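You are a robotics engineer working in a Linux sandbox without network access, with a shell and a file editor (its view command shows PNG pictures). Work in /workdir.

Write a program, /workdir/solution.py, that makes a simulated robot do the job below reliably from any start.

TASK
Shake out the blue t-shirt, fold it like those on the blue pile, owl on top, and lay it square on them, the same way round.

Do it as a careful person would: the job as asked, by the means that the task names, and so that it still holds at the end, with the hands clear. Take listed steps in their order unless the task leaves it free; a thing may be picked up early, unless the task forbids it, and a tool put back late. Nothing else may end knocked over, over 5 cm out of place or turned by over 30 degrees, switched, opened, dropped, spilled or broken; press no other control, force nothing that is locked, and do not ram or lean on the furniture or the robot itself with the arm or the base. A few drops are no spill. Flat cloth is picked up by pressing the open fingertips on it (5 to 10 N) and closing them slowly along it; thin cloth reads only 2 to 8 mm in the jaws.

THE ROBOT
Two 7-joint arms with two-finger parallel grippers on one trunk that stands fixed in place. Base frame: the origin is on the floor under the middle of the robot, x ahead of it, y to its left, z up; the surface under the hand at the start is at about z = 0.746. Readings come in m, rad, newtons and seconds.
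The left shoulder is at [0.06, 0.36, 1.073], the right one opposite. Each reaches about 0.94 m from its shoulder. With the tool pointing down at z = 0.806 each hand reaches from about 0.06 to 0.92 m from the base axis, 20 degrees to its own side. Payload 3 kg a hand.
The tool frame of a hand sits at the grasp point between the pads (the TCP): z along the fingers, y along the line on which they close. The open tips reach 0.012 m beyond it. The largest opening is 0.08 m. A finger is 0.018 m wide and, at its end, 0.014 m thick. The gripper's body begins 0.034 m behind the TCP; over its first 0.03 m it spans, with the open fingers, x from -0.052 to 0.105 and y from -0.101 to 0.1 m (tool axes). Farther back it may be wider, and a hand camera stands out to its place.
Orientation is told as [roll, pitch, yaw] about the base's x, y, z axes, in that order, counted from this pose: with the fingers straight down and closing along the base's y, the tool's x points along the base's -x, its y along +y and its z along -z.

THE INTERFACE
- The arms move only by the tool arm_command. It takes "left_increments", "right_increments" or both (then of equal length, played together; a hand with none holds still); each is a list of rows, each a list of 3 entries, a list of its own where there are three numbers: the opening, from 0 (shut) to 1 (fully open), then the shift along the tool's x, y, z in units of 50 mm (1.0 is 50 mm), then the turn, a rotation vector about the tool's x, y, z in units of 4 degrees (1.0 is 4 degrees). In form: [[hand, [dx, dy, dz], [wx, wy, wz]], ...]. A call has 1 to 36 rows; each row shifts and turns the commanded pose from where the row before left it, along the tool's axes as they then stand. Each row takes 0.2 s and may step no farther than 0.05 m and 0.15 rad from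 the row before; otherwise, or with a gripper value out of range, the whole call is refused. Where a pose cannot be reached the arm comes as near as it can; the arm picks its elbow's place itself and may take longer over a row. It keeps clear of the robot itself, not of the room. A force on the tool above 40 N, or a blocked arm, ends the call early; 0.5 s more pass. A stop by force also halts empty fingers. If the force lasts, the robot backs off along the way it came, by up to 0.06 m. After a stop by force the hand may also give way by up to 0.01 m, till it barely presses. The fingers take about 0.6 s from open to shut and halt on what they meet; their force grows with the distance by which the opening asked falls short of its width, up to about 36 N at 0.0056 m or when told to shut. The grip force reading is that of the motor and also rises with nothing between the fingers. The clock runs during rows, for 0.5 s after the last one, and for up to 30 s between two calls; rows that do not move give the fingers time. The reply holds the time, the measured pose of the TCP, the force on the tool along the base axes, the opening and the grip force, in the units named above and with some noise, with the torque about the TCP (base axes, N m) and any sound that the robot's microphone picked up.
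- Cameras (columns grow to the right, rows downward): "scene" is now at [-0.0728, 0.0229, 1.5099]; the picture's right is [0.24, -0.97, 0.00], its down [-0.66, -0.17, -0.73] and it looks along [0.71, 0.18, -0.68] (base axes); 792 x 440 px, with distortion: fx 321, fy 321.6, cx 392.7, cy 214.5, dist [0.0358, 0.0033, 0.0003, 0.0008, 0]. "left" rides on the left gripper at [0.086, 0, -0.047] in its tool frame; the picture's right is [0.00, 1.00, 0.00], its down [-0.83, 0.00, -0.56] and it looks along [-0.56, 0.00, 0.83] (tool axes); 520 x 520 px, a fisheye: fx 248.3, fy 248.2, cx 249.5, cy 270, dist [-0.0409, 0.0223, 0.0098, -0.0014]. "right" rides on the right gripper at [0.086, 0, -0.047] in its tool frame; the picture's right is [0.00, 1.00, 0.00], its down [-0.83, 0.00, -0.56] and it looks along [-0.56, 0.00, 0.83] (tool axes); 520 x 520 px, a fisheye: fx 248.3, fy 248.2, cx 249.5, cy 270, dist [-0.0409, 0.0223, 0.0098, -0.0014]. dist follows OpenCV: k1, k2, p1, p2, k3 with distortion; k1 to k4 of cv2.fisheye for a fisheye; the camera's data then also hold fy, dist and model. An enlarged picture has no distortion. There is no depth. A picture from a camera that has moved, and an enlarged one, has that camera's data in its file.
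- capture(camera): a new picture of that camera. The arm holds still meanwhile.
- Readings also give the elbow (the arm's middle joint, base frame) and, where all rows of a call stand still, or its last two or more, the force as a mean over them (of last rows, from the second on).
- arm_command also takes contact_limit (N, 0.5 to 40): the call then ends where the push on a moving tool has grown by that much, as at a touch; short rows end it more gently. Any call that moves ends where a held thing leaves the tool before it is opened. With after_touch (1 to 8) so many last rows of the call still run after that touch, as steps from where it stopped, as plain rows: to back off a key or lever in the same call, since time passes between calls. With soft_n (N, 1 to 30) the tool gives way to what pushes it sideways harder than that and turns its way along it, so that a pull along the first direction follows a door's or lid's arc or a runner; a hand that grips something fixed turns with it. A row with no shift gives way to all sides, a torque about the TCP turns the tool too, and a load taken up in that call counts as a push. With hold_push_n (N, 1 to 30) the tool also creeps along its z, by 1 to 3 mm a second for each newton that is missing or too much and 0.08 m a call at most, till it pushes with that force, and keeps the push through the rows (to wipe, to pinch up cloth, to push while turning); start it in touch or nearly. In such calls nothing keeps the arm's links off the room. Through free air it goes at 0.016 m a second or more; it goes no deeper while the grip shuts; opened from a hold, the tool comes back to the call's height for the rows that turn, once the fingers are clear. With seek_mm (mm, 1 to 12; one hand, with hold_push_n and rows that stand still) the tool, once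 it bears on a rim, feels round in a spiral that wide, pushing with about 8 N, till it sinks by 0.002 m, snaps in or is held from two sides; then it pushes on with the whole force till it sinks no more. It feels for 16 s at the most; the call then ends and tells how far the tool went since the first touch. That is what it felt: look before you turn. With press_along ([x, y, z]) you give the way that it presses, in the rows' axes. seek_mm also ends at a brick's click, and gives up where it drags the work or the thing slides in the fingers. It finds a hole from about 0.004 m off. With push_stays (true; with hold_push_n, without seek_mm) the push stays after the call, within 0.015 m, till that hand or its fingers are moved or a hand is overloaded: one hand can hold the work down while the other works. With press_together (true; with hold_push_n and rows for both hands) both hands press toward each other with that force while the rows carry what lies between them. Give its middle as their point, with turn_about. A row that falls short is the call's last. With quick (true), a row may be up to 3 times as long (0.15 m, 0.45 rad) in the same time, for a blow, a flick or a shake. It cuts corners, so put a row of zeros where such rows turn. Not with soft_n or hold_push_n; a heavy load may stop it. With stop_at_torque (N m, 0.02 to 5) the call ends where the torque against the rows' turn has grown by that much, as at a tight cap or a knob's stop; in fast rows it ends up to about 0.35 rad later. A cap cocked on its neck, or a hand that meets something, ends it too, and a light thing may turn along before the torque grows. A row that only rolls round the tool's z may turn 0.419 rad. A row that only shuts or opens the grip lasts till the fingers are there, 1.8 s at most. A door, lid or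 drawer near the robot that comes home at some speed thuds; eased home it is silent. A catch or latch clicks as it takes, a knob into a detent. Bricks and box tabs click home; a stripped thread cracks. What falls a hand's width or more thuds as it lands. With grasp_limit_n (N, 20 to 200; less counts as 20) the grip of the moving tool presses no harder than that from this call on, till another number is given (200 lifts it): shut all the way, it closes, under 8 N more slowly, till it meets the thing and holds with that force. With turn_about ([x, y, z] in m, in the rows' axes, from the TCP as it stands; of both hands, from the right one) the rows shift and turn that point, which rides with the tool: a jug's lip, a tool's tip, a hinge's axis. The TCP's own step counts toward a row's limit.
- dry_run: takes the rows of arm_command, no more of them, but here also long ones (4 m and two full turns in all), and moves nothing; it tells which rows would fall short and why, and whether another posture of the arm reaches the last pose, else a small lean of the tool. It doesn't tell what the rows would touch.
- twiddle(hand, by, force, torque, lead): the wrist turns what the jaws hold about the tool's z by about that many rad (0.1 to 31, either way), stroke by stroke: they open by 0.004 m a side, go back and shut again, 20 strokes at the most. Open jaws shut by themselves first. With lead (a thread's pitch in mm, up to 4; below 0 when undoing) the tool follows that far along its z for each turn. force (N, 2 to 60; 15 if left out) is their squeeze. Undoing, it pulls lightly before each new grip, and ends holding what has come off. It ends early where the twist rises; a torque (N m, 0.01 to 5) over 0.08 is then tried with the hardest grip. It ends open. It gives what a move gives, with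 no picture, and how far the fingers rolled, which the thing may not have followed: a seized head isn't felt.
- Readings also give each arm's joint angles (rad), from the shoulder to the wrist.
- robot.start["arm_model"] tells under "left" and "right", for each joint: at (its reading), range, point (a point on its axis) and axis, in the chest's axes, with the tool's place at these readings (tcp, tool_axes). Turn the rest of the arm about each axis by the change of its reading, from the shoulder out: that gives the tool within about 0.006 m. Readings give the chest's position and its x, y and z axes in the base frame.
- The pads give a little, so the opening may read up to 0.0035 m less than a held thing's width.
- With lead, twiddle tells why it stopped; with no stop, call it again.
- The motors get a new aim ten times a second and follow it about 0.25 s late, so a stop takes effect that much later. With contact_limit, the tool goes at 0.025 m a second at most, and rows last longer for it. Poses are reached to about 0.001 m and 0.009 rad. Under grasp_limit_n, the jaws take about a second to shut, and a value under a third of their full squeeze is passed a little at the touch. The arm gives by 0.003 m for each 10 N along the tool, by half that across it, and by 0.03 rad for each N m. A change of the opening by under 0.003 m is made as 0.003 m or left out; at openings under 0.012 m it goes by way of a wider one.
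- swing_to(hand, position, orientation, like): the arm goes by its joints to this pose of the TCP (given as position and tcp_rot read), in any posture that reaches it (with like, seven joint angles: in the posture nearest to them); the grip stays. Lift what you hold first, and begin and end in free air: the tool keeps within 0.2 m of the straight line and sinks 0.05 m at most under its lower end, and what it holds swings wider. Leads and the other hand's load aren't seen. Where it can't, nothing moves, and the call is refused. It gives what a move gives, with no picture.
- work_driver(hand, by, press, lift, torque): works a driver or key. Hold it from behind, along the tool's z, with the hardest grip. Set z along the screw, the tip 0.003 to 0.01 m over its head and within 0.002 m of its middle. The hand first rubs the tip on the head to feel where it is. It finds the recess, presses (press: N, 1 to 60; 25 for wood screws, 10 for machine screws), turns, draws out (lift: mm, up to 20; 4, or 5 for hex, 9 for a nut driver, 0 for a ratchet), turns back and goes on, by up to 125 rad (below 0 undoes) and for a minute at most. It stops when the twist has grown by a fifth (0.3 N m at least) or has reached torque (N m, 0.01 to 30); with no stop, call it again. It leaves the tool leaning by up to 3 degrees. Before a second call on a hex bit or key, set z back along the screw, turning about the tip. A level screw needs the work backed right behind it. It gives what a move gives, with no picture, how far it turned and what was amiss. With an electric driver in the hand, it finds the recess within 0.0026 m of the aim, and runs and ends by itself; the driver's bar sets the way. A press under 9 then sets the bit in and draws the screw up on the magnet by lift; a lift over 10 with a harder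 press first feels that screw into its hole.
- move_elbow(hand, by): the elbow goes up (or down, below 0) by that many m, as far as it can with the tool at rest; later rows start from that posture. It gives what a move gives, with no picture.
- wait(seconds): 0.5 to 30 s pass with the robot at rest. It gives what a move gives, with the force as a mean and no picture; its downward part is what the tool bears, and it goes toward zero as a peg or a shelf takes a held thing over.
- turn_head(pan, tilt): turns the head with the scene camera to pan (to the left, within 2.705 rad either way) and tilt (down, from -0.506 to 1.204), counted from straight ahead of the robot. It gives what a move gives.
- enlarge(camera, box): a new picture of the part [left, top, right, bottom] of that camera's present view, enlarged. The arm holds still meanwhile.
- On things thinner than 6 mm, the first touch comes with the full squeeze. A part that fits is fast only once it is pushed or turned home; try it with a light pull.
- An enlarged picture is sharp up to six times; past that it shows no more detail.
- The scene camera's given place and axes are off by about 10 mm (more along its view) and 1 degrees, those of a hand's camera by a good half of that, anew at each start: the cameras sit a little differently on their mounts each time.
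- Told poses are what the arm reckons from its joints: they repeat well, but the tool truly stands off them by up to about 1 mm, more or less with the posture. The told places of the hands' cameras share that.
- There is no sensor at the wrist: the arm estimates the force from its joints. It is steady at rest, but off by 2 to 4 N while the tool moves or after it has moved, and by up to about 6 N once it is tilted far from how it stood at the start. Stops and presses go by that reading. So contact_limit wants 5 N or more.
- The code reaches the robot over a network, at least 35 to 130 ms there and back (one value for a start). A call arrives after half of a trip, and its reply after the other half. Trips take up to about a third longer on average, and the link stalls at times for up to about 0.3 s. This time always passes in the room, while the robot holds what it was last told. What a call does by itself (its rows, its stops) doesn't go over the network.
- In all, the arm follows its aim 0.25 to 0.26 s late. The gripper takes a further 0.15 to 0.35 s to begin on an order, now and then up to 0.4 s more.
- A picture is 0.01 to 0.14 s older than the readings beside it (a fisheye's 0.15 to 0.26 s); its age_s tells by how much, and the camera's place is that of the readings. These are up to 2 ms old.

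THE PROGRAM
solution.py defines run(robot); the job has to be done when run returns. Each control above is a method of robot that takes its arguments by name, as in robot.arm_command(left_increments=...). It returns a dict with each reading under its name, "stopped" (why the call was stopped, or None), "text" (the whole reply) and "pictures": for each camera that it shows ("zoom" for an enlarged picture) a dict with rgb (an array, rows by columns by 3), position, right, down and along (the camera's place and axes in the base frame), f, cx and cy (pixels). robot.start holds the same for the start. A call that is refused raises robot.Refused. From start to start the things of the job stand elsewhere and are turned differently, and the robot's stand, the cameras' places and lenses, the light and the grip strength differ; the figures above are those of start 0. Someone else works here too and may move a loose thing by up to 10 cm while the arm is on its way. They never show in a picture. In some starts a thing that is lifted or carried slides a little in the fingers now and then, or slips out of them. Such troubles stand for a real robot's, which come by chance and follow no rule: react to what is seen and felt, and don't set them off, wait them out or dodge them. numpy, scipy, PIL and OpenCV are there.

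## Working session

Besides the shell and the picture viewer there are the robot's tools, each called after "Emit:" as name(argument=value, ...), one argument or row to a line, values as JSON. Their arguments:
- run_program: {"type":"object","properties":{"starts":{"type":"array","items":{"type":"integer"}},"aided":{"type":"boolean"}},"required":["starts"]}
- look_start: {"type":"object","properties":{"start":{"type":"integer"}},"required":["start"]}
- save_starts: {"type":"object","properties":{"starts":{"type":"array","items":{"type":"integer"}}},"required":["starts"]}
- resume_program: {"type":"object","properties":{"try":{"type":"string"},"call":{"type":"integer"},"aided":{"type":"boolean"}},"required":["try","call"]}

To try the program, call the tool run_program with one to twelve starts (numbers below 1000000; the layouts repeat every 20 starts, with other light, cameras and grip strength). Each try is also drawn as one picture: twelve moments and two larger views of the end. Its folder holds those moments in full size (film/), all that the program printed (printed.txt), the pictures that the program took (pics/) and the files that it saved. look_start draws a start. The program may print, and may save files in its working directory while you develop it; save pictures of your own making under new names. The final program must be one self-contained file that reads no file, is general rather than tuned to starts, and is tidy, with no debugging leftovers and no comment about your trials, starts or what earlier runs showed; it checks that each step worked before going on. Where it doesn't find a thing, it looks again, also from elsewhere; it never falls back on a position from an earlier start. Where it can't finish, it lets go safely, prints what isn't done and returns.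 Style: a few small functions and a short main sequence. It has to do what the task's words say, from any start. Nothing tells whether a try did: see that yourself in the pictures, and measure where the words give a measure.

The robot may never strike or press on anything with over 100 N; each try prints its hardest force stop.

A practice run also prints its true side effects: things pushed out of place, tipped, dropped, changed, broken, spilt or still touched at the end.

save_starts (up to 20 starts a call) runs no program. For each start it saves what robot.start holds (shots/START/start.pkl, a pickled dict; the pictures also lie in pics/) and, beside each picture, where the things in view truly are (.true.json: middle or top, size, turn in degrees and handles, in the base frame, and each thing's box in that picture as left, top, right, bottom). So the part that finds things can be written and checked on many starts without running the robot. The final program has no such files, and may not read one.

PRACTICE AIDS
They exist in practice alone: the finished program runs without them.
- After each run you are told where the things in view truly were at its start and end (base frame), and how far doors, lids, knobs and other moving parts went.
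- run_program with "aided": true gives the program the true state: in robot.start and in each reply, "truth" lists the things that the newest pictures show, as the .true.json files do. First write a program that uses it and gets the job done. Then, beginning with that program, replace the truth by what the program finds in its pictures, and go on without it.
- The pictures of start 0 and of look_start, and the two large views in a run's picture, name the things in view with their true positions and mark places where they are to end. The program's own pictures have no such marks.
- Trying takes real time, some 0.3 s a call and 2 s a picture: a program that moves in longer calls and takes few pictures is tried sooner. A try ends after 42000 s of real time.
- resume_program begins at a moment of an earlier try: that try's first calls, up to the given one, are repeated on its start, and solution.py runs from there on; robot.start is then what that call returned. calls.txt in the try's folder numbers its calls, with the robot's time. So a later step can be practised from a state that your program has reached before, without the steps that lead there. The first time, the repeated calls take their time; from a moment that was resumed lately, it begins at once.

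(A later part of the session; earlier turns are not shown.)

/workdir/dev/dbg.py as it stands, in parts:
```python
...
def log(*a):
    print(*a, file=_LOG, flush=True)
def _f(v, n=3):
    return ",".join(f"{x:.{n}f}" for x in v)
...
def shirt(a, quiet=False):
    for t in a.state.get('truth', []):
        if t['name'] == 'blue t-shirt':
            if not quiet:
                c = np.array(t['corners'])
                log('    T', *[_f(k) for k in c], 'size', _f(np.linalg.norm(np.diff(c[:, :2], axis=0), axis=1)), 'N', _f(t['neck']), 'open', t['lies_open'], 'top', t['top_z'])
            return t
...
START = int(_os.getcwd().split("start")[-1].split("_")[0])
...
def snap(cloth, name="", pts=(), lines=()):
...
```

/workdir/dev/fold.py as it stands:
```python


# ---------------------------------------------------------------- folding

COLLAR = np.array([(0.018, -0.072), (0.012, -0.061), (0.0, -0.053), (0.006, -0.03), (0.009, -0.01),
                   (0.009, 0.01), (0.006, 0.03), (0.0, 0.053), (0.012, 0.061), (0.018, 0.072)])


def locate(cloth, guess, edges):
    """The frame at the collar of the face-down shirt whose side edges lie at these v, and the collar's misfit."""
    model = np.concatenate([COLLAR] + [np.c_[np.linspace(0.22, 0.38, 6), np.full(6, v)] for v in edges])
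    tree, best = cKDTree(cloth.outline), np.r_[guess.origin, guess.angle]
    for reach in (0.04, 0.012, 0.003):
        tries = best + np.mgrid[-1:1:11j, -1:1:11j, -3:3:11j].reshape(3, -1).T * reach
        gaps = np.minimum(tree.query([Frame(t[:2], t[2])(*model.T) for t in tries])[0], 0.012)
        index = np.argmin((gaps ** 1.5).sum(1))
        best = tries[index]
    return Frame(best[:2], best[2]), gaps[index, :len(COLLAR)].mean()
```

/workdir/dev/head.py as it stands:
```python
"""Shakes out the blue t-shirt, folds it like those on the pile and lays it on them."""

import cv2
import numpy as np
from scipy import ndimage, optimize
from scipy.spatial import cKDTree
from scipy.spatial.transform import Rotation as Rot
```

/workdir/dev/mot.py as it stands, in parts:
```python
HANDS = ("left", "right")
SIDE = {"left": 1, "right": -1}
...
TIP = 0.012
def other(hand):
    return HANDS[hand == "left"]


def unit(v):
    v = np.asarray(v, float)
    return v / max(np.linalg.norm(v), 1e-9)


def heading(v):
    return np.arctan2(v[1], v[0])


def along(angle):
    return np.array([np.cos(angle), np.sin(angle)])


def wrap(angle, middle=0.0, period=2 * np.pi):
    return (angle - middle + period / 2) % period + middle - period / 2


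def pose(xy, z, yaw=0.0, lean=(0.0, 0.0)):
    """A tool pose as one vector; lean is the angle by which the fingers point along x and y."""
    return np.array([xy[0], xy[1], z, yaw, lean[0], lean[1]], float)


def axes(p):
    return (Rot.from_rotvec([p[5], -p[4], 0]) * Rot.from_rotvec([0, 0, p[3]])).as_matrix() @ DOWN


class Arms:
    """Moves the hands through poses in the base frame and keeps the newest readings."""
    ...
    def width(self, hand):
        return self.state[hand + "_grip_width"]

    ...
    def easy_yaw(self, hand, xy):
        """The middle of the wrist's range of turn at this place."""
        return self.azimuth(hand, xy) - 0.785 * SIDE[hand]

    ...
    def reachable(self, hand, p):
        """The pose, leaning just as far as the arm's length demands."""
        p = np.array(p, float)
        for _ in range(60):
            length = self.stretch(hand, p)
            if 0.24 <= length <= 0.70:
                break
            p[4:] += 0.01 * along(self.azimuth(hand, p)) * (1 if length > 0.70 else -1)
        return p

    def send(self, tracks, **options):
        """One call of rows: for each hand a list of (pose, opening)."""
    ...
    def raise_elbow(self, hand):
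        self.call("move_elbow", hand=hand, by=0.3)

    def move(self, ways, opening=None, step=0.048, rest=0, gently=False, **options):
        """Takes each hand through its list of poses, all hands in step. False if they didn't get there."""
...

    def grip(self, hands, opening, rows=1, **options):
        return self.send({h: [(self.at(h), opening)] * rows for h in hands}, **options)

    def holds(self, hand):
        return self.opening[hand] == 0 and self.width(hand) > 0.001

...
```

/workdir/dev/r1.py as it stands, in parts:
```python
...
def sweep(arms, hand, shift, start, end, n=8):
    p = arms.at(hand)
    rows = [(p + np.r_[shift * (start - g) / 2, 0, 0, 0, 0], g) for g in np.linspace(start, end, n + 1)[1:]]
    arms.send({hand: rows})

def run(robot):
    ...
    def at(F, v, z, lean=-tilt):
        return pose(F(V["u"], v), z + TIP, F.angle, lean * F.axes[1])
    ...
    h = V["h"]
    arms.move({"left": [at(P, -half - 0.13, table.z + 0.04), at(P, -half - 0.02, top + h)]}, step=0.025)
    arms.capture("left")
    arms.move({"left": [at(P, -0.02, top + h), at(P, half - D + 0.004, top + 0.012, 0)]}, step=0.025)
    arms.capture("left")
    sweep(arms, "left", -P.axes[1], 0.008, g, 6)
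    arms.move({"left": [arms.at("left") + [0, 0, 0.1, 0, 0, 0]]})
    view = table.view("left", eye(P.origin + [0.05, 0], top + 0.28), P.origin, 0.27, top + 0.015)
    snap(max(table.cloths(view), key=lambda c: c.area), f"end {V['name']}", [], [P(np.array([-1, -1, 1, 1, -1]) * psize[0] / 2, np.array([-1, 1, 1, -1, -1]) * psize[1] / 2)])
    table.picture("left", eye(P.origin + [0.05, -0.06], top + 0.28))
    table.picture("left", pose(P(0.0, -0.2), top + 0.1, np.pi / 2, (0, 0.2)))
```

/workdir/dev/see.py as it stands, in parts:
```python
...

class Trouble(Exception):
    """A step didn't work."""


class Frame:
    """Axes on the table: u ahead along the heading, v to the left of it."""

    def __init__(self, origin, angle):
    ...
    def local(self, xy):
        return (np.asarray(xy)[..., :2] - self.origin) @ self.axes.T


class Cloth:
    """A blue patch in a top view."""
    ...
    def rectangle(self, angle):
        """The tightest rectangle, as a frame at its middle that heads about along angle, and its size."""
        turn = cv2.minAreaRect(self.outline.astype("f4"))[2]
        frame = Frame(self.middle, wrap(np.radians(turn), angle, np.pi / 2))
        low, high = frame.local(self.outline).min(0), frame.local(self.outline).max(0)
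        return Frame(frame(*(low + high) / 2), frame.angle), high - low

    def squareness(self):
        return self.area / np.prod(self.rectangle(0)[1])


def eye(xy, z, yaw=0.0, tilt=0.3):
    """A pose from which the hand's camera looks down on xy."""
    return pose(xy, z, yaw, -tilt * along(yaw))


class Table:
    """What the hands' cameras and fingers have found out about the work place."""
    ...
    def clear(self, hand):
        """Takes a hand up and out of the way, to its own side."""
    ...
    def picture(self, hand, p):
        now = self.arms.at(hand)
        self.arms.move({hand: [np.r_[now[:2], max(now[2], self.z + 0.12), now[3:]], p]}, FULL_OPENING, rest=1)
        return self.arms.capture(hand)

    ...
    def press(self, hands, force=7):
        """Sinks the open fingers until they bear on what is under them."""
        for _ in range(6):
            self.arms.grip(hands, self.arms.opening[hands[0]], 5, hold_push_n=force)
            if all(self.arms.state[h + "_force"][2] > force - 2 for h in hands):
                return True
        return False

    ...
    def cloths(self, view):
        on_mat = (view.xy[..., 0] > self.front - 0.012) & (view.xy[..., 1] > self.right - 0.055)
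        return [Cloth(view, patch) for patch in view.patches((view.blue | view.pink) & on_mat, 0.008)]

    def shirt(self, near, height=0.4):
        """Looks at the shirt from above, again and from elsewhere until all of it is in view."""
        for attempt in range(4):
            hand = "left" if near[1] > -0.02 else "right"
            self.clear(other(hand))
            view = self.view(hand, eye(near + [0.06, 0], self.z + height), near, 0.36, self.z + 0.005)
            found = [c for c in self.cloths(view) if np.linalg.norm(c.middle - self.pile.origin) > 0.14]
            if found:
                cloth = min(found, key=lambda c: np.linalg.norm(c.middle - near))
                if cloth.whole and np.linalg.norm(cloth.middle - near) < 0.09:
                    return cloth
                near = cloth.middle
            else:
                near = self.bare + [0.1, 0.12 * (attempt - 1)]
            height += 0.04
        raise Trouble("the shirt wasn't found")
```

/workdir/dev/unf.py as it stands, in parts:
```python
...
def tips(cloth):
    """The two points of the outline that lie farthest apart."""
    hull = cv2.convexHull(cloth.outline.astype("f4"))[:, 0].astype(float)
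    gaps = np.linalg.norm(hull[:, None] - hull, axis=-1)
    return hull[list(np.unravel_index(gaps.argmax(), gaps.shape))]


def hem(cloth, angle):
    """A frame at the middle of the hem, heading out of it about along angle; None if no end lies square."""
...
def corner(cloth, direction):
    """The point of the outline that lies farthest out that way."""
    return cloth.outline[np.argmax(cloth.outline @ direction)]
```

View /workdir/v/t.png

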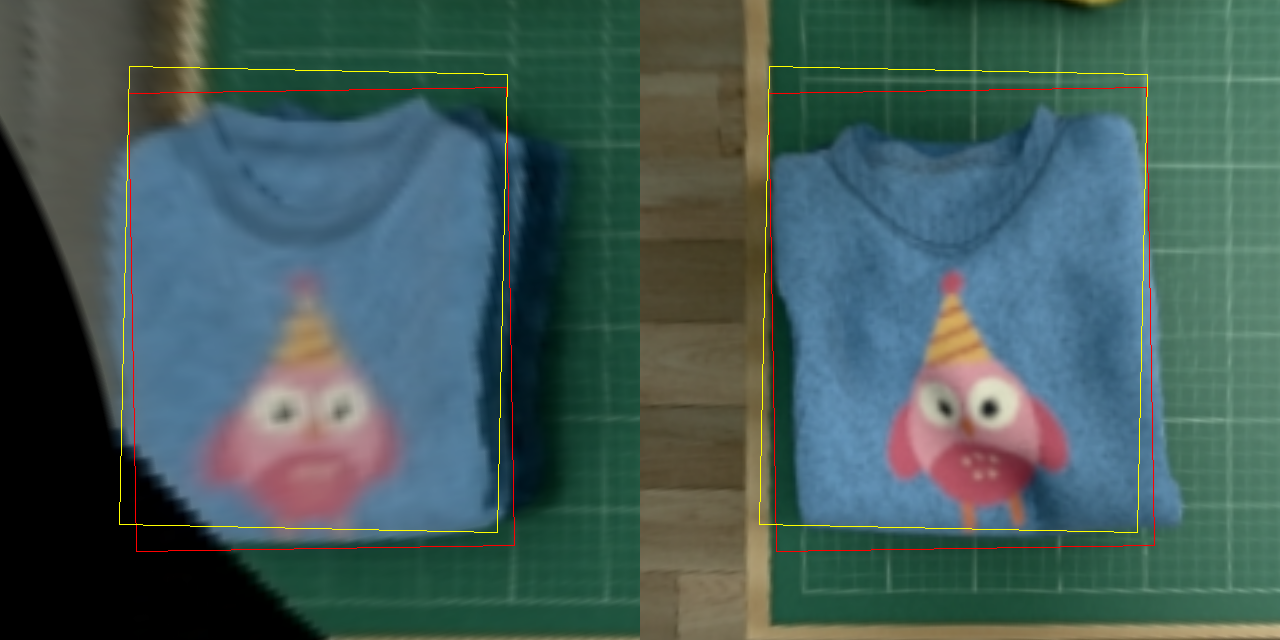

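```bash
cd /workdir/dev
python3 - <<'E'
s=open('mot.py').read()
s=s.replace("if 0.24 <= length <= 0.70","if 0.225 <= length <= 0.70")
old=s[s.index("    def grip(self"):s.index("    def holds(")]
s=s.replace(old,old+'''    def sweep(self, hands, opening, inward):
        """Changes the opening slowly, with the finger on the inward side standing still."""
        start = max(self.width(hands[0]), 0.01)
        return self.send({h: [(self.at(h) + np.r_[inward * (start - gap) / 2, 0, 0, 0, 0], gap)
                              for gap in np.linspace(start, opening, 8)[1:]] for h in hands})

''')
open('mot.py','w').write(s)
s=open('see.py').read()
s=s.replace('''class Trouble(Exception):
    """A step didn't work."""
''','''class Trouble(Exception):
    """A step didn't work."""


class Miss(Trouble):
    """The fingers didn't catch the cloth."""
''')
s=s.replace('''    def squareness(self):''','''    def edges(self, frame, near, far):
        """The right and the left edge, as v, between these two u."""
        u, v = frame.local(self.inside).T
        band = v[(u > near) & (u < far)]
        if not len(band):
            raise Trouble("the shirt doesn't lie as it should")
        return np.array([band.min(), band.max()])

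    def squareness(self):''')
s=s.replace("def shirt(self, near, height=0.4):","def shirt(self, near, height=0.4, thick=0.005):").replace("near, 0.36, self.z + 0.005)","near, 0.36, self.z + thick)")
open('see.py','w').write(s)
E
cat > job.py <<'E'


# ---------------------------------------------------------------- handling cloth

def pair(table, frame, u, half, height, lean=0.0, splay=0.0, turn=np.pi / 2):
    """Poses for both hands side by side, closing along u; splay keeps their wrists apart."""
    return {h: pose(frame(u, SIDE[h] * half), table.z + TIP + height, frame.angle - SIDE[h] * turn,
                    frame.axes.T @ [lean, -SIDE[h] * splay]) for h in HANDS}


def at_height(p, z):
    return np.r_[p[:2], z, p[3:]]


def pinch(table, spots, opening=0.045, inward=None):
    """Presses the open fingers on the cloth and closes them; with inward, the outer one sweeps an edge in."""
    arms, hands = table.arms, list(spots)
    ways = {h: [at_height(arms.at(h), max(arms.at(h)[2], table.z + 0.14)), at_height(p, table.z + 0.15),
                at_height(p, p[2] + 0.03), at_height(p, p[2] + 0.01)] for h, p in spots.items()}
    if not arms.move(ways, opening):
        raise Miss("the hands didn't get to the shirt")
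    table.press(hands)
    if inward is not None:
        arms.sweep(hands, 0.014, inward)
    arms.grip(hands, 0.0)
    log("grab", [round(1000 * arms.width(h), 1) for h in spots])  #D
    if not all(map(arms.holds, hands)):
        raise Miss("the fingers didn't catch the cloth")


def carry(table, way, **options):
    """Takes the held cloth through a list of poses, each given for every holding hand."""
    hands = list(way[0])
    if not table.arms.move({h: [p[h] for p in way] for h in hands}, **options):
        raise Trouble("the hands didn't get through with the shirt")
    if not all(map(table.arms.holds, hands)):
        raise Trouble("the shirt slipped out of the fingers")


def release(table, hands, opening=0.045, inward=None):
    arms = table.arms
    if inward is None:
        arms.grip(hands, opening)
    else:
        arms.sweep(hands, opening, inward)
    arms.move({h: [arms.at(h) + [0, 0, 0.1, 0, 0, 0]] for h in hands})


def arc(start, end, height, rest, tilt):
    """Places, heights and leans on the way that turns cloth over from start to end."""
    return [(start + (end - start) * (1 - np.cos(t)) / 2, height * np.sin(t) + rest * t / np.pi,
             -np.sign(end - start) * tilt * t / np.pi) for t in np.linspace(0, np.pi, 10)[1:]]


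def approach(table, frame, u):
    """Brings both hands over the shirt, well apart."""
    table.arms.move({h: [p] for h, p in pair(table, frame, u, 0.2, 0.22, turn=1.0).items()})


def tip_spot(cloth, tip):
    return cloth.inside[np.linalg.norm(cloth.inside - tip, axis=1) < 0.028].mean(0)


# ---------------------------------------------------------------- the steps

def work_frame(table):
    """Where the collar is to lie and which way the hem, so that both hands reach all of the shirt."""
    collar = np.array([max(table.front + 0.06, 0.345), max(table.right + 0.22, 0.0)])
    reach = np.linalg.norm(collar + [0.39, -0.07] - table.arms.shoulder["right"][:2])
    return Frame(collar, -np.clip((reach - 0.79) / 0.27, 0, 0.2))


def fetch(table, cloth, spot, out):
    """The left hand brings an end of the heap within reach of the right one."""
    arms = table.arms
    away = spot - arms.shoulder["right"][:2]
    goal = spot - unit(away) * max(np.linalg.norm(away) - 0.76, 0.06)
    yaw, turn = wrap(out, arms.easy_yaw("left", spot), np.pi), wrap(heading(goal - cloth.middle) - out)
    table.clear("right")
    pinch(table, {"left": pose(spot, table.z + 0.01, yaw)})
    carry(table, [{"left": pose(spot + 0.005 * along(out), table.z + 0.04, yaw)},
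                  {"left": pose((spot + goal) / 2 + 0.01 * along(out), table.z + 0.04, yaw + turn / 2)},
                  {"left": pose(goal, table.z + 0.022, yaw + turn)}])
    release(table, ["left"])


def shake_out(table, frame):
    """Lifts the shirt by its two outermost ends, shakes it and lays it down towards the robot."""
    arms = table.arms
    for _ in range(3):
        cloth = table.shirt(table.near, 0.33)
        ends = sorted(tips(cloth), key=lambda p: p[1] - 0.5 * p[0])
        snap(cloth, "heap", ends)  #D
        right, left = (tip_spot(cloth, end) for end in ends)
        out = heading(ends[0] - ends[1])
        if np.linalg.norm(right - arms.shoulder["right"][:2]) < 0.8:
            break
        fetch(table, cloth, right, out)
    spots = {"right": pose(right, table.z + 0.01, wrap(out + np.pi, arms.easy_yaw("right", right))),
             "left": pose(left, table.z + 0.01, wrap(out, arms.easy_yaw("left", left)))}
    arms.move({h: [p + np.r_[-SIDE[h] * 0.08 * along(out), 0.21, 0, 0, 0]] for h, p in spots.items()})
    pinch(table, spots)
    carry(table, [{h: arms.at(h) + np.r_[-SIDE[h] * 0.04 * along(out), 0.15, 0, 0, 0] for h in HANDS}])
    carry(table, [pair(table, frame, 0.3, 0.2, 0.4)], gently=True)
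    shakes = [(0.32, 0.51), (0.28, 0.38), (0.32, 0.51), (0.3, 0.38)]
    carry(table, [pair(table, frame, u, 0.2, height) for u, height in np.repeat(shakes, 2, 0)], quick=True, step=0.145)
    carry(table, [pair(table, frame, 0.39, 0.205, 0.34)], gently=True)
    carry(table, [pair(table, frame, 0.06, 0.205, 0.02)], gently=True)
    release(table, HANDS, 0.05)
    table.near = frame(0.2, 0)


def spread(table, frame):
    """Lifts the shirt by the corners of its hem and draws it out flat, face down, the collar nearest."""
    cloth = table.shirt(table.near)
    snap(cloth, "lay1")  #D
    end = hem(cloth, frame.angle)
    if end is None or abs(wrap(end.angle)) > 1.0:
        raise Trouble("the hem wasn't found")
    left, right = (corner(cloth, along(end.angle + SIDE[h] * np.pi / 4)) for h in HANDS)
    end, half = Frame((left + right) / 2, heading(left - right) - np.pi / 2), np.linalg.norm(left - right) / 2 - 0.015
    pinch(table, pair(table, end, -0.01, half, -0.002))
    carry(table, [pair(table, frame, u, half, height) for u, height in ((0.28, 0.12), (0.12, 0.3))])
    carry(table, [pair(table, frame, -0.04, half, 0.44)], gently=True)
    way = ((0.02, 0.33), (0.09, 0.32), (0.3, 0.12), (0.395, 0.012))
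    carry(table, [pair(table, frame, u, half, height) for u, height in way], step=0.035)
    release(table, HANDS)
    table.near = frame(0.2, 0)


def flip(table, frame, spot, fold, shift):
    """Turns the cloth at spot over the line v = fold, and by shift along it."""
    arms = table.arms
    u, v = frame.local(spot)
    hand = min(HANDS, key=lambda h: np.linalg.norm(spot - arms.shoulder[h][:2]) - 0.02 * SIDE[h])
    yaw = wrap(frame.angle, arms.easy_yaw(hand, spot), np.pi)
    table.clear(other(hand))
    pinch(table, {hand: pose(spot, table.z + 0.014, yaw)}, 0.035)
    carry(table, [{hand: pose(frame(u + shift * (v - w) / (2 * (v - fold)), w), table.z + TIP + height, yaw, lean * frame.axes[1])}
                  for w, height, lean in arc(v, 2 * fold - v, 0.55 * abs(v - fold), 0.018, 0.35)])
    release(table, [hand], 0.04)


def fold_side(table, frame, side, opposite):
    """Turns in the sleeve and the hem's corner of one side; the other side's edge lies at v = opposite."""
    for attempt in range(4):
        cloth = table.shirt(table.near)
        frame, misfit = locate(cloth, frame, [opposite])
        u, v = frame.local(cloth.outline).T
        out = side * v
        sleeve = out[u < 0.2].max() > 0.135
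        zone = (u < 0.2) if sleeve else (u > 0.36) if out[u > 0.36].max() > 0.105 else u > 0
        snap(cloth, f"side{side}.{attempt} {out[zone].max():.3f} m{1000*misfit:.1f}", [], [frame(*COLLAR.T), frame([0, 0.415], 0.09), frame([0, 0.415], -0.09)])  #D
        if out[zone].max() < 0.105:
            return frame
        tip = np.median(cloth.outline[zone & (out > out[zone].max() - 0.004)], axis=0)
        flip(table, frame, tip_spot(cloth, tip), side * (V["Fs"] if sleeve else 0.088), V["du"] if sleeve else 0.0)
    return frame


def fold_across(table, frame):
    """Takes the strip by its shoulders and lays them over on the hem."""
    cloth = table.shirt(table.near)
    frame, _ = locate(cloth, frame, [0.088, -0.088])
    widths = [np.ptp(cloth.edges(frame, u, u + 0.03)) for u in (0.04, 0.12, 0.2, 0.28, 0.36)]
    near, far = (frame(u, cloth.edges(frame, u - 0.03, u + 0.03).mean()) for u in (0.07, 0.35))
    frame = Frame(near - 0.07 * unit(far - near), heading(far - near))
    u, v = frame.local(cloth.outline).T
    edge = np.median(u[(abs(abs(v) - 0.072) < 0.006) & (u < 0.05)])
    snap(cloth, "strip " + _f(widths).replace("0.", "") + f" {edge:.3f}", [frame(edge, 0.072), frame(edge, -0.072)], [frame([0, 0.415], 0.09), frame([0, 0.415], -0.09)])  #D
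    approach(table, frame, 0.22)
    pinch(table, pair(table, frame, edge + V["D"] - 0.02, 0.072, 0.002, 0.1, 0.15), 0.04, frame.axes[0])
    carry(table, [pair(table, frame, u, 0.072, height, lean, 0.15) for u, height, lean in arc(edge + 0.02, 0.405, 0.15, 0.028, 0.5)])
    release(table, HANDS, 0.04, -frame.axes[0])
    table.near = frame(0.31, 0)


def packet(table, name):
    """The folded shirt as it lies on the mat: its picture, frame and size."""
    cloth = table.shirt(table.near, 0.3, 0.016)
    frame, size = cloth.rectangle(0)
    snap(cloth, f"{name} {size[0]:.3f}x{size[1]:.3f} {cloth.squareness():.2f}")  #D
    if not cloth.shows_owl or cloth.squareness() < 0.8:
        raise Trouble("the folded shirt isn't neat")
    return cloth, frame, size


def pull_near(table):
    """Draws the folded shirt by the corners of its fold into line with the pile."""
    cloth, frame, size = packet(table, "cross")
    goal = Frame([table.pile.origin[0] + 0.01, max(table.right + 0.12, 0.1)], table.pile.angle)
    u, half = 0.016 - size[0] / 2, max(size[1] / 2 - 0.022, 0.068)
    approach(table, frame, 0)
    pinch(table, pair(table, frame, u, half, 0.008, 0, 0.15), 0.055)
    carry(table, [pair(table, frame, u, half, 0.02, 0, 0.15), pair(table, goal, u, half, 0.015, 0, 0.15)], step=0.03)
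    release(table, HANDS, 0.055)
    table.near = goal.origin


def lay_on_pile(table):
    """Takes the folded shirt by its left edge, slides it to the pile and lifts it on."""
    arms = table.arms
    top = table.z + 0.042
    table.clear("right")
    view = table.view("left", eye(table.pile.origin + [0.05, 0], top + 0.28), table.pile.origin, 0.2, top - 0.008)
    old = max(table.cloths(view), key=lambda c: c.area)
    pile, pile_size = old.rectangle(0)
    snap(old, f"pile {pile_size[0]:.3f}x{pile_size[1]:.3f} {pile.angle:.3f}")  #D
    cloth, frame, size = packet(table, "dragged")
    u = -0.012
    inner = cloth.edges(frame, u - 0.015, u + 0.015)[1] - 0.04

    def hand(on, v, z, lean=-0.15):
        return {"left": pose(on(u, v), z + TIP, on.angle, lean * on.axes[1])}

    pinch(table, hand(frame, inner + 0.029, table.z + 0.006), 0.055, -frame.axes[1])
    side = -pile_size[1] / 2
    carry(table, [hand(frame, inner + 0.01, table.z + 0.04), hand(pile, side - 0.13, table.z + 0.04),
                  hand(pile, side - 0.02, top + V["h"])], step=0.025)
    arms.raise_elbow("left")
    carry(table, [hand(pile, -0.02, top + V["h"]), hand(pile, inner + 0.008, top + 0.012, 0)], step=0.025)
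    release(table, ["left"], 0.055, -pile.axes[1])
    view = table.view("left", eye(pile.origin + [0.05, 0], top + 0.28), pile.origin, 0.27, top + 0.015)
    snap(max(table.cloths(view), key=lambda c: c.area), f"end {V['name']}", [], [pile(np.array([-1, -1, 1, 1, -1]) * pile_size[0] / 2, np.array([-1, 1, 1, -1, -1]) * side)])  #D
    table.picture("left", pose(pile(0.0, -0.2), top + 0.1, np.pi / 2, (0, 0.2)))  #D
    table.clear("left")


def let_go(table):
    """Sets down whatever the hands hold and takes them clear."""
    arms = table.arms
    holding = [h for h in HANDS if arms.holds(h)]
    if holding:
        arms.move({h: [at_height(arms.at(h), min(arms.at(h)[2], table.z + 0.07))] for h in holding}, step=0.03)
    release(table, HANDS)


def patiently(step, table, *arguments):
    """Runs a step, and again from its first look if the fingers miss."""
    for _ in range(3):
        try:
            return step(table, *arguments)
        except Miss as miss:
            log("MISS", miss)  #D
            let_go(table)
    raise Trouble("the fingers didn't catch the cloth")


def run(robot):
    k = START % 12  #D
    V.update(first=[1, -1][k % 2], du=[0, -0.02, -0.04][k // 2 % 3], Fs=[0.1, 0.094][k // 6], D=[0.02, 0.014][k // 2 % 2], h=[0.09, 0.075][k // 3 % 2])  #D
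    V["name"] = f"{V['first']} {V['du']} {V['Fs']} D{V['D']}".replace("0.", ".")  #D
    table = Table(Arms(robot))
    pile = max((c for c in table.patches if c.shows_owl), key=Cloth.squareness)
    table.pile = pile.rectangle(0)[0]
    table.near = min((c for c in table.patches if c is not pile), key=lambda c: np.linalg.norm(c.middle - table.bare)).middle
    frame = work_frame(table)
    log("frame", frame.origin, frame.angle, "z", table.z, V)  #D
    _pickle.dump({k: v for k, v in table.__dict__.items() if k not in ("arms", "patches", "pile")} | {"pile": pile.middle}, open("state.pkl", "wb"))  #D
    try:
        patiently(shake_out, table, frame)
        patiently(spread, table, frame)
        frame = patiently(fold_side, table, frame, V["first"], -V["first"] * 0.157)
        frame = patiently(fold_side, table, frame, -V["first"], V["first"] * 0.088)
        patiently(fold_across, table, frame)
        patiently(pull_near, table)
        patiently(lay_on_pile, table)
    except Trouble as trouble:
        let_go(table)
        print("Not done:", trouble)
E
echo 'V = {}' >> dbg.py
python3 - <<'E'
s=open('see.py').read()
s=s.replace('''                if cloth.whole and np.linalg.norm(cloth.middle - near) < 0.09:
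                    return cloth''','''                if cloth.whole and np.linalg.norm(cloth.middle - near) < 0.09:
                    self.near = cloth.middle
                    return cloth''')
open('see.py','w').write(s)
E
./build.sh head.py mot.py vis.py see.py unf.py fold.py dbg.py job.py; python3 -m pyflakes ../solution.py
```

```text
built
python3.13: No module named pyflakes
```

```bash
cd /workdir/dev && python3 - <<'E'
s=open('job.py').read()
s=s.replace("if out[u > 0.36].max() > 0.105 else","if out[u > 0.36].max() > 0.112 else").replace("if out[zone].max() < 0.105:","if out[zone].max() < 0.112:")
s=s.replace("arc(edge + 0.02, 0.405,","arc(edge + 0.02, 0.412,")
s=s.replace('''hand(pile, side - 0.13, table.z + 0.04),
                  hand(pile, side - 0.02, top + V["h"])], step=0.025)
    arms.raise_elbow("left")
    carry(table, [hand(pile, -0.02, top + V["h"]), hand''','''hand(pile, side - 0.13, table.z + 0.04)], step=0.025)
    arms.raise_elbow("left")
    carry(table, [hand(pile, side - 0.02, top + V["h"]), hand(pile, -0.02, top + V["h"]), hand''')
open('job.py','w').write(s)
E
./build.sh head.py mot.py vis.py see.py unf.py fold.py dbg.py job.py
```

```text
built
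```

Emit:
run_program(
  starts=[36,37,38,39,40,41,42,43,44,45,46,47],
  aided=true,
)

```text
start 36: the program ran to its end; ended at 306 s after 142 calls; force stops 0; side effects: none; picture: runs/016_start36/film.png
truly, at the start (base frame, m): blue t-shirt middle [0.736, 0.172, 0.774], its own corners (two of the hem, then the upper outer ends) [[0.659, 0.193, 0.743], [0.731, 0.178, 0.743], [0.751, 0.063, 0.743], [0.709, 0.263, 0.743]], the middle of its top edge [0.808, 0.124, 0.747], 20% lying open; blue album page middle [0.612, -0.155, 0.756], turned -90.0 degrees; purple album page middle [0.524, -0.155, 0.756], turned -90.0 degrees; yellow album page middle [0.7, -0.155, 0.756], turned -90.0 degrees; spacer strip middle [0.662, -0.25, 0.755], turned -90.0 degrees; spacer strip middle [0.662, -0.3, 0.755], turned -90.0 degrees; spacer strip middle [0.662, -0.35, 0.755], turned -90.0 degrees; album back cover middle [0.552, -0.35, 0.767], turned -90.0 degrees
truly, at the end (base frame, m): blue t-shirt middle [0.4, 0.759, 0.797], its own corners (two of the hem, then the upper outer ends) [[0.49, 0.78, 0.792], [0.484, 0.693, 0.792], [0.4, 0.72, 0.796], [0.35, 0.81, 0.799]], the middle of its top edge [0.502, 0.775, 0.792], 28% lying open; folded blue t-shirt middle [0.419, 0.772, 0.773], turned -89.0 degrees; folded blue t-shirt middle [0.429, 0.776, 0.752], turned -92.0 degrees; album back cover middle [0.552, -0.35, 0.767], turned -90.0 degrees; purple album page middle [0.524, -0.155, 0.756], turned -90.0 degrees; yellow napkin middle [0.662, 0.734, 0.766], its own corners [[0.687, 0.83, 0.768], [0.654, 0.729, 0.742], [0.716, 0.634, 0.742], [0.728, 0.8, 0.742]], 29% lying open; spacer strip middle [0.662, -0.35, 0.755], turned -90.0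 degrees; spacer strip middle [0.662, -0.3, 0.755], turned -90.0 degrees; spacer strip middle [0.662, -0.25, 0.755], turned -90.0 degrees; blue album page middle [0.612, -0.155, 0.756], turned -90.0 degrees; yellow album page middle [0.7, -0.155, 0.756], turned -90.0 degrees

start 37: the program ran to its end; ended at 284 s after 135 calls; force stops 1, the hardest at 49 N; side effects: none; picture: runs/016_start37/film.png
truly, at the start (base frame, m): blue t-shirt middle [0.756, 0.151, 0.774], its own corners (two of the hem, then the upper outer ends) [[0.68, 0.175, 0.743], [0.751, 0.156, 0.743], [0.767, 0.041, 0.743], [0.732, 0.242, 0.743]], the middle of its top edge [0.826, 0.1, 0.747], 21% lying open; blue album page middle [0.662, -0.155, 0.756], turned -90.0 degrees; yellow album page middle [0.75, -0.155, 0.756], turned -90.0 degrees; purple album page middle [0.574, -0.155, 0.756], turned -90.0 degrees; spacer strip middle [0.712, -0.25, 0.755], turned -90.0 degrees; spacer strip middle [0.712, -0.3, 0.755], turned -90.0 degrees; spacer strip middle [0.712, -0.35, 0.755], turned -90.0 degrees; album back cover middle [0.602, -0.35, 0.767], turned -90.0 degrees
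truly, at the end (base frame, m): blue t-shirt middle [0.455, 0.759, 0.798], its own corners (two of the hem, then the upper outer ends) [[0.557, 0.795, 0.792], [0.512, 0.738, 0.798], [0.439, 0.709, 0.796], [0.445, 0.827, 0.801]], the middle of its top edge [0.562, 0.766, 0.786], 26% lying open; folded blue t-shirt middle [0.469, 0.77, 0.773], turned -89.0 degrees; folded blue t-shirt middle [0.479, 0.774, 0.752], turned -91.0 degrees; yellow napkin middle [0.712, 0.733, 0.766], its own corners [[0.738, 0.83, 0.768], [0.705, 0.728, 0.742], [0.766, 0.634, 0.742], [0.778, 0.799, 0.742]], 29% lying open; album back cover middle [0.602, -0.35, 0.767], turned -90.0 degrees
Not done: the hands didn't get through with the shirt

start 38: the program ran to its end; ended at 284 s after 142 calls; force stops 3, the hardest at 78 N; side effects: none; picture: runs/016_start38/film.png
truly, at the start (base frame, m): blue t-shirt middle [0.718, 0.1, 0.774], its own corners (two of the hem, then the upper outer ends) [[0.639, 0.103, 0.743], [0.711, 0.105, 0.743], [0.758, -0.003, 0.743], [0.67, 0.182, 0.743]], the middle of its top edge [0.799, 0.07, 0.747], 21% lying open; blue album page middle [0.612, -0.205, 0.756], turned -90.0 degrees; spacer strip middle [0.662, -0.3, 0.755], turned -90.0 degrees; yellow album page middle [0.7, -0.205, 0.756], turned -90.0 degrees; purple album page middle [0.524, -0.205, 0.756], turned -90.0 degrees; spacer strip middle [0.662, -0.35, 0.755], turned -90.0 degrees; spacer strip middle [0.662, -0.4, 0.755], turned -90.0 degrees; album back cover middle [0.552, -0.4, 0.767], turned -90.0 degrees; album leaflet middle [0.913, -0.4, 0.873], turned -90.0 degrees
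truly, at the end (base frame, m): blue t-shirt middle [0.531, 0.145, 0.751], its own corners (two of the hem, then the upper outer ends) [[0.732, 0.242, 0.744], [0.709, 0.097, 0.761], [0.441, 0.135, 0.761], [0.45, 0.195, 0.758]], the middle of its top edge [0.345, 0.169, 0.744], 52% lying open; purple album page middle [0.524, -0.205, 0.756], turned -90.0 degrees
Not done: the fingers didn't catch the cloth

start 39: the program ran to its end; ended at 272 s after 123 calls; force stops 0; side effects: none; picture: runs/016_start39/film.png
truly, at the start (base frame, m): blue t-shirt middle [0.665, 0.108, 0.774], its own corners (two of the hem, then the upper outer ends) [[0.588, 0.128, 0.743], [0.659, 0.113, 0.743], [0.681, -0.001, 0.743], [0.637, 0.198, 0.743]], the middle of its top edge [0.737, 0.06, 0.747], 21% lying open; purple album page middle [0.524, -0.205, 0.756], turned -90.0 degrees; blue album page middle [0.612, -0.205, 0.756], turned -90.0 degrees; spacer strip middle [0.662, -0.3, 0.755], turned -90.0 degrees; yellow album page middle [0.7, -0.205, 0.756], turned -90.0 degrees; album back cover middle [0.552, -0.4, 0.767], turned -90.0 degrees; spacer strip middle [0.662, -0.35, 0.755], turned -90.0 degrees; yellow napkin middle [0.662, 0.683, 0.766], its own corners [[0.688, 0.78, 0.768], [0.655, 0.678, 0.742], [0.716, 0.584, 0.742], [0.728, 0.749, 0.742]], 29% lying open; spacer strip middle [0.662, -0.4, 0.755], turned -90.0 degrees
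truly, at the end (base frame, m): blue t-shirt middle [0.396, 0.716, 0.795], its own corners (two of the hem, then the upper outer ends) [[0.51, 0.737, 0.79], [0.45, 0.688, 0.799], [0.375, 0.661, 0.788], [0.345, 0.782, 0.795]], the middle of its top edge [0.497, 0.728, 0.799], 26% lying open; folded blue t-shirt middle [0.421, 0.747, 0.773], turned -95.0 degrees; folded blue t-shirt middle [0.428, 0.735, 0.752], turned -93.0 degrees; album back cover middle [0.552, -0.4, 0.767], turned -90.0 degrees; purple album page middle [0.524, -0.205, 0.756], turned -90.0 degrees; yellow napkin middle [0.662, 0.683, 0.766], its own corners [[0.688, 0.78, 0.768], [0.655, 0.678, 0.742], [0.716, 0.584, 0.742], [0.728, 0.749, 0.742]], 29% lying open; blue album page middle [0.612, -0.205, 0.756], turned -90.0 degrees; spacer strip middle [0.662, -0.35, 0.755], turned -90.0 degrees; spacer strip middle [0.662, -0.4, 0.755], turned -90.0 degrees; spacer strip middle [0.662, -0.3, 0.755], turned -90.0 degrees; yellow album page middle [0.7, -0.205, 0.756], turned -90.0 degrees

start 40: the program ran to its end; ended at 109 s after 53 calls; force stops 0; side effects: none; picture: runs/016_start40/film.png
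truly, at the start (base frame, m): blue t-shirt middle [0.692, 0.244, 0.774], its own corners (two of the hem, then the upper outer ends) [[0.616, 0.222, 0.743], [0.684, 0.246, 0.743], [0.762, 0.159, 0.743], [0.621, 0.306, 0.743]], the middle of its top edge [0.779, 0.24, 0.747], 20% lying open; purple album page middle [0.524, -0.055, 0.756], turned -90.0 degrees; blue album page middle [0.612, -0.055, 0.756], turned -90.0 degrees; album back cover middle [0.552, -0.25, 0.767], turned -90.0 degrees; spacer strip middle [0.662, -0.15, 0.755], turned -90.0 degrees; yellow album page middle [0.7, -0.055, 0.756], turned -90.0 degrees; spacer strip middle [0.662, -0.2, 0.755], turned -90.0 degrees; spacer strip middle [0.662, -0.25, 0.755], turned -90.0 degrees
truly, at the end (base frame, m): blue t-shirt middle [0.482, 0.316, 0.752], its own corners (two of the hem, then the upper outer ends) [[0.707, 0.293, 0.744], [0.56, 0.134, 0.757], [0.382, 0.19, 0.751], [0.505, 0.495, 0.766]], the middle of its top edge [0.451, 0.386, 0.75], 61% lying open; album back cover middle [0.552, -0.25, 0.767], turned -90.0 degrees
Not done: the hem wasn't found

start 41: the program ran to its end; ended at 108 s after 53 calls; force stops 0; side effects: none; picture: runs/016_start41/film.png
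truly, at the start (base frame, m): blue t-shirt middle [0.709, 0.25, 0.774], its own corners (two of the hem, then the upper outer ends) [[0.632, 0.228, 0.743], [0.701, 0.252, 0.743], [0.779, 0.164, 0.743], [0.638, 0.313, 0.743]], the middle of its top edge [0.796, 0.246, 0.747], 20% lying open; purple album page middle [0.524, -0.055, 0.756], turned -90.0 degrees; blue album page middle [0.612, -0.055, 0.756], turned -90.0 degrees; yellow album page middle [0.7, -0.055, 0.756], turned -90.0 degrees; spacer strip middle [0.662, -0.15, 0.755], turned -90.0 degrees; spacer strip middle [0.662, -0.2, 0.755], turned -90.0 degrees; album back cover middle [0.552, -0.25, 0.767], turned -90.0 degrees; spacer strip middle [0.662, -0.25, 0.755], turned -90.0 degrees
truly, at the end (base frame, m): blue t-shirt middle [0.465, 0.267, 0.752], its own corners (two of the hem, then the upper outer ends) [[0.687, 0.305, 0.749], [0.544, 0.128, 0.743], [0.351, 0.094, 0.75], [0.455, 0.443, 0.768]], the middle of its top edge [0.46, 0.305, 0.757], 58% lying open; album back cover middle [0.552, -0.25, 0.767], turned -90.0 degrees
Not done: the hem wasn't found

start 42: the program ran to its end; ended at 283 s after 135 calls; force stops 1, the hardest at 40 N; side effects: none; picture: runs/016_start42/film.png
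truly, at the start (base frame, m): blue t-shirt middle [0.707, 0.176, 0.774], its own corners (two of the hem, then the upper outer ends) [[0.632, 0.15, 0.743], [0.7, 0.177, 0.743], [0.782, 0.095, 0.743], [0.633, 0.235, 0.743]], the middle of its top edge [0.794, 0.177, 0.747], 21% lying open; purple album page middle [0.524, -0.155, 0.756], turned -90.0 degrees; blue album page middle [0.612, -0.155, 0.756], turned -90.0 degrees; yellow album page middle [0.7, -0.155, 0.756], turned -90.0 degrees; spacer strip middle [0.662, -0.25, 0.755], turned -90.0 degrees; spacer strip middle [0.662, -0.3, 0.755], turned -90.0 degrees; album back cover middle [0.552, -0.35, 0.767], turned -90.0 degrees; spacer strip middle [0.662, -0.35, 0.755], turned -90.0 degrees
truly, at the end (base frame, m): blue t-shirt middle [0.532, 0.163, 0.751], its own corners (two of the hem, then the upper outer ends) [[0.741, 0.175, 0.756], [0.726, 0.106, 0.756], [0.448, 0.156, 0.77], [0.452, 0.192, 0.753]], the middle of its top edge [0.341, 0.2, 0.744], 50% lying open; purple album page middle [0.524, -0.155, 0.756], turned -90.0 degrees; blue album page middle [0.612, -0.155, 0.756], turned -90.0 degrees
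Not done: the fingers didn't catch the cloth

start 43: the program ran to its end; ended at 320 s after 139 calls; force stops 0; side effects: none; picture: runs/016_start43/film.png
truly, at the start (base frame, m): blue t-shirt middle [0.691, -0.021, 0.774], its own corners (two of the hem, then the upper outer ends) [[0.613, -0.037, 0.743], [0.683, -0.018, 0.743], [0.754, -0.111, 0.743], [0.625, 0.047, 0.743]], the middle of its top edge [0.777, -0.031, 0.747], 20% lying open; purple album page middle [0.574, -0.305, 0.756], turned -90.0 degrees; blue album page middle [0.662, -0.305, 0.756], turned -90.0 degrees; yellow album page middle [0.75, -0.305, 0.756], turned -90.0 degrees; spacer strip middle [0.712, -0.4, 0.755], turned -90.0 degrees; spacer strip middle [0.712, -0.45, 0.755], turned -90.0 degrees; album back cover middle [0.602, -0.5, 0.767], turned -90.0 degrees; spacer strip middle [0.712, -0.5, 0.755], turned -90.0 degrees
truly, at the end (base frame, m): blue t-shirt middle [0.464, 0.101, 0.755], its own corners (two of the hem, then the upper outer ends) [[0.588, 0.164, 0.753], [0.513, 0.068, 0.755], [0.442, 0.028, 0.759], [0.446, 0.151, 0.756]], the middle of its top edge [0.57, 0.099, 0.75], 26% lying open; purple album page middle [0.574, -0.305, 0.756], turned -90.0 degrees; album back cover middle [0.602, -0.5, 0.767], turned -90.0 degrees
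Not done: the folded shirt isn't neat

start 44: the program ran to its end; ended at 268 s after 132 calls; force stops 1, the hardest at 48 N; side effects: none; picture: runs/016_start44/film.png
truly, at the start (base frame, m): blue t-shirt middle [0.684, 0.168, 0.774], its own corners (two of the hem, then the upper outer ends) [[0.612, 0.134, 0.743], [0.677, 0.169, 0.743], [0.767, 0.095, 0.743], [0.605, 0.219, 0.743]], the middle of its top edge [0.77, 0.178, 0.747], 20% lying open; purple album page middle [0.524, -0.155, 0.756], turned -90.0 degrees; blue album page middle [0.612, -0.155, 0.756], turned -90.0 degrees; yellow album page middle [0.7, -0.155, 0.756], turned -90.0 degrees; spacer strip middle [0.662, -0.25, 0.755], turned -90.0 degrees; spacer strip middle [0.662, -0.3, 0.755], turned -90.0 degrees; album back cover middle [0.552, -0.35, 0.767], turned -90.0 degrees; spacer strip middle [0.662, -0.35, 0.755], turned -90.0 degrees
truly, at the end (base frame, m): blue t-shirt middle [0.517, 0.168, 0.751], its own corners (two of the hem, then the upper outer ends) [[0.713, 0.266, 0.744], [0.685, 0.105, 0.76], [0.415, 0.143, 0.756], [0.44, 0.202, 0.756]], the middle of its top edge [0.338, 0.197, 0.744], 50% lying open; purple album page middle [0.524, -0.155, 0.756], turned -90.0 degrees; blue album page middle [0.612, -0.155, 0.756], turned -90.0 degrees
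Not done: the fingers didn't catch the cloth

start 45: the program ran to its end; ended at 231 s after 106 calls; force stops 1, the hardest at 40 N; side effects: none; picture: runs/016_start45/film.png
truly, at the start (base frame, m): blue t-shirt middle [0.683, 0.06, 0.774], its own corners (two of the hem, then the upper outer ends) [[0.604, 0.054, 0.743], [0.676, 0.064, 0.743], [0.735, -0.037, 0.743], [0.626, 0.136, 0.743]], the middle of its top edge [0.767, 0.04, 0.747], 21% lying open; blue album page middle [0.612, -0.255, 0.756], turned -90.0 degrees; purple album page middle [0.524, -0.255, 0.756], turned -90.0 degrees; yellow album page middle [0.7, -0.255, 0.756], turned -90.0 degrees; spacer strip middle [0.662, -0.35, 0.755], turned -90.0 degrees; spacer strip middle [0.662, -0.4, 0.755], turned -90.0 degrees; album back cover middle [0.552, -0.45, 0.767], turned -90.0 degrees; spacer strip middle [0.662, -0.45, 0.755], turned -90.0 degrees; album leaflet middle [0.913, -0.45, 0.873], turned -90.0 degrees
truly, at the end (base frame, m): blue t-shirt middle [0.528, 0.119, 0.752], its own corners (two of the hem, then the upper outer ends) [[0.722, 0.166, 0.765], [0.716, 0.085, 0.757], [0.448, 0.11, 0.754], [0.431, 0.154, 0.756]], the middle of its top edge [0.34, 0.105, 0.744], 49% lying open; purple album page middle [0.524, -0.255, 0.756], turned -90.0 degrees; blue album page middle [0.612, -0.255, 0.756], turned -90.0 degrees
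Not done: the hands didn't get through with the shirt

start 46: the program crashed; ended at 38 s after 24 calls; force stops 0; side effects: none; picture: runs/016_start46/film.png
truly, at the start (base frame, m): blue t-shirt middle [0.728, 0.149, 0.774], its own corners (two of the hem, then the upper outer ends) [[0.649, 0.153, 0.743], [0.722, 0.154, 0.743], [0.767, 0.046, 0.743], [0.682, 0.232, 0.743]], the middle of its top edge [0.809, 0.118, 0.747], 21% lying open; blue album page middle [0.612, -0.155, 0.756], turned -90.0 degrees; yellow album page middle [0.7, -0.155, 0.756], turned -90.0 degrees; spacer strip middle [0.662, -0.25, 0.755], turned -90.0 degrees; spacer strip middle [0.662, -0.3, 0.755], turned -90.0 degrees; purple album page middle [0.524, -0.155, 0.756], turned -90.0 degrees; spacer strip middle [0.662, -0.35, 0.755], turned -90.0 degrees; album back cover middle [0.552, -0.35, 0.767], turned -90.0 degrees; album leaflet middle [0.913, -0.35, 0.873], turned -90.0 degrees; yellow napkin middle [0.662, 0.734, 0.766], its own corners [[0.687, 0.83, 0.768], [0.654, 0.729, 0.742], [0.716, 0.634, 0.742], [0.728, 0.8, 0.742]], 29% lying open
truly, at the end (base frame, m): blue t-shirt middle [0.728, 0.149, 0.774], its own corners (two of the hem, then the upper outer ends) [[0.649, 0.153, 0.743], [0.722, 0.154, 0.743], [0.767, 0.046, 0.743], [0.682, 0.232, 0.743]], the middle of its top edge [0.809, 0.118, 0.747], 21% lying open; folded blue t-shirt middle [0.419, 0.77, 0.773], turned -89.0 degrees; folded blue t-shirt middle [0.429, 0.775, 0.752], turned -91.0 degrees; yellow napkin middle [0.662, 0.734, 0.766], its own corners [[0.687, 0.83, 0.768], [0.654, 0.729, 0.742], [0.716, 0.634, 0.742], [0.728, 0.8, 0.742]], 29% lying open
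Traceback (most recent call last):
  File "solution.py", line 771, in run
    pile = max((c for c in table.patches if c.shows_owl), key=Cloth.squareness)
ValueError: max() iterable argument is empty

start 47: the program ran to its end; ended at 275 s after 131 calls; force stops 0; side effects: none; picture: runs/016_start47/film.png
truly, at the start (base frame, m): blue t-shirt middle [0.676, 0.015, 0.774], its own corners (two of the hem, then the upper outer ends) [[0.597, 0.012, 0.743], [0.669, 0.019, 0.743], [0.724, -0.084, 0.743], [0.622, 0.093, 0.743]], the middle of its top edge [0.76, -0.009, 0.747], 20% lying open; purple album page middle [0.524, -0.305, 0.756], turned -90.0 degrees; blue album page middle [0.612, -0.305, 0.756], turned -90.0 degrees; spacer strip middle [0.662, -0.4, 0.755], turned -90.0 degrees; yellow album page middle [0.7, -0.305, 0.756], turned -90.0 degrees; spacer strip middle [0.662, -0.45, 0.755], turned -90.0 degrees; album back cover middle [0.552, -0.5, 0.767], turned -90.0 degrees; spacer strip middle [0.662, -0.5, 0.755], turned -90.0 degrees
truly, at the end (base frame, m): blue t-shirt middle [0.518, 0.078, 0.752], its own corners (two of the hem, then the upper outer ends) [[0.694, 0.199, 0.754], [0.672, 0.016, 0.766], [0.407, 0.053, 0.758], [0.434, 0.091, 0.759]], the middle of its top edge [0.347, 0.062, 0.744], 45% lying open; purple album page middle [0.524, -0.305, 0.756], turned -90.0 degrees; blue album page middle [0.612, -0.305, 0.756], turned -90.0 degrees
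Not done: the fingers didn't catch the cloth
```

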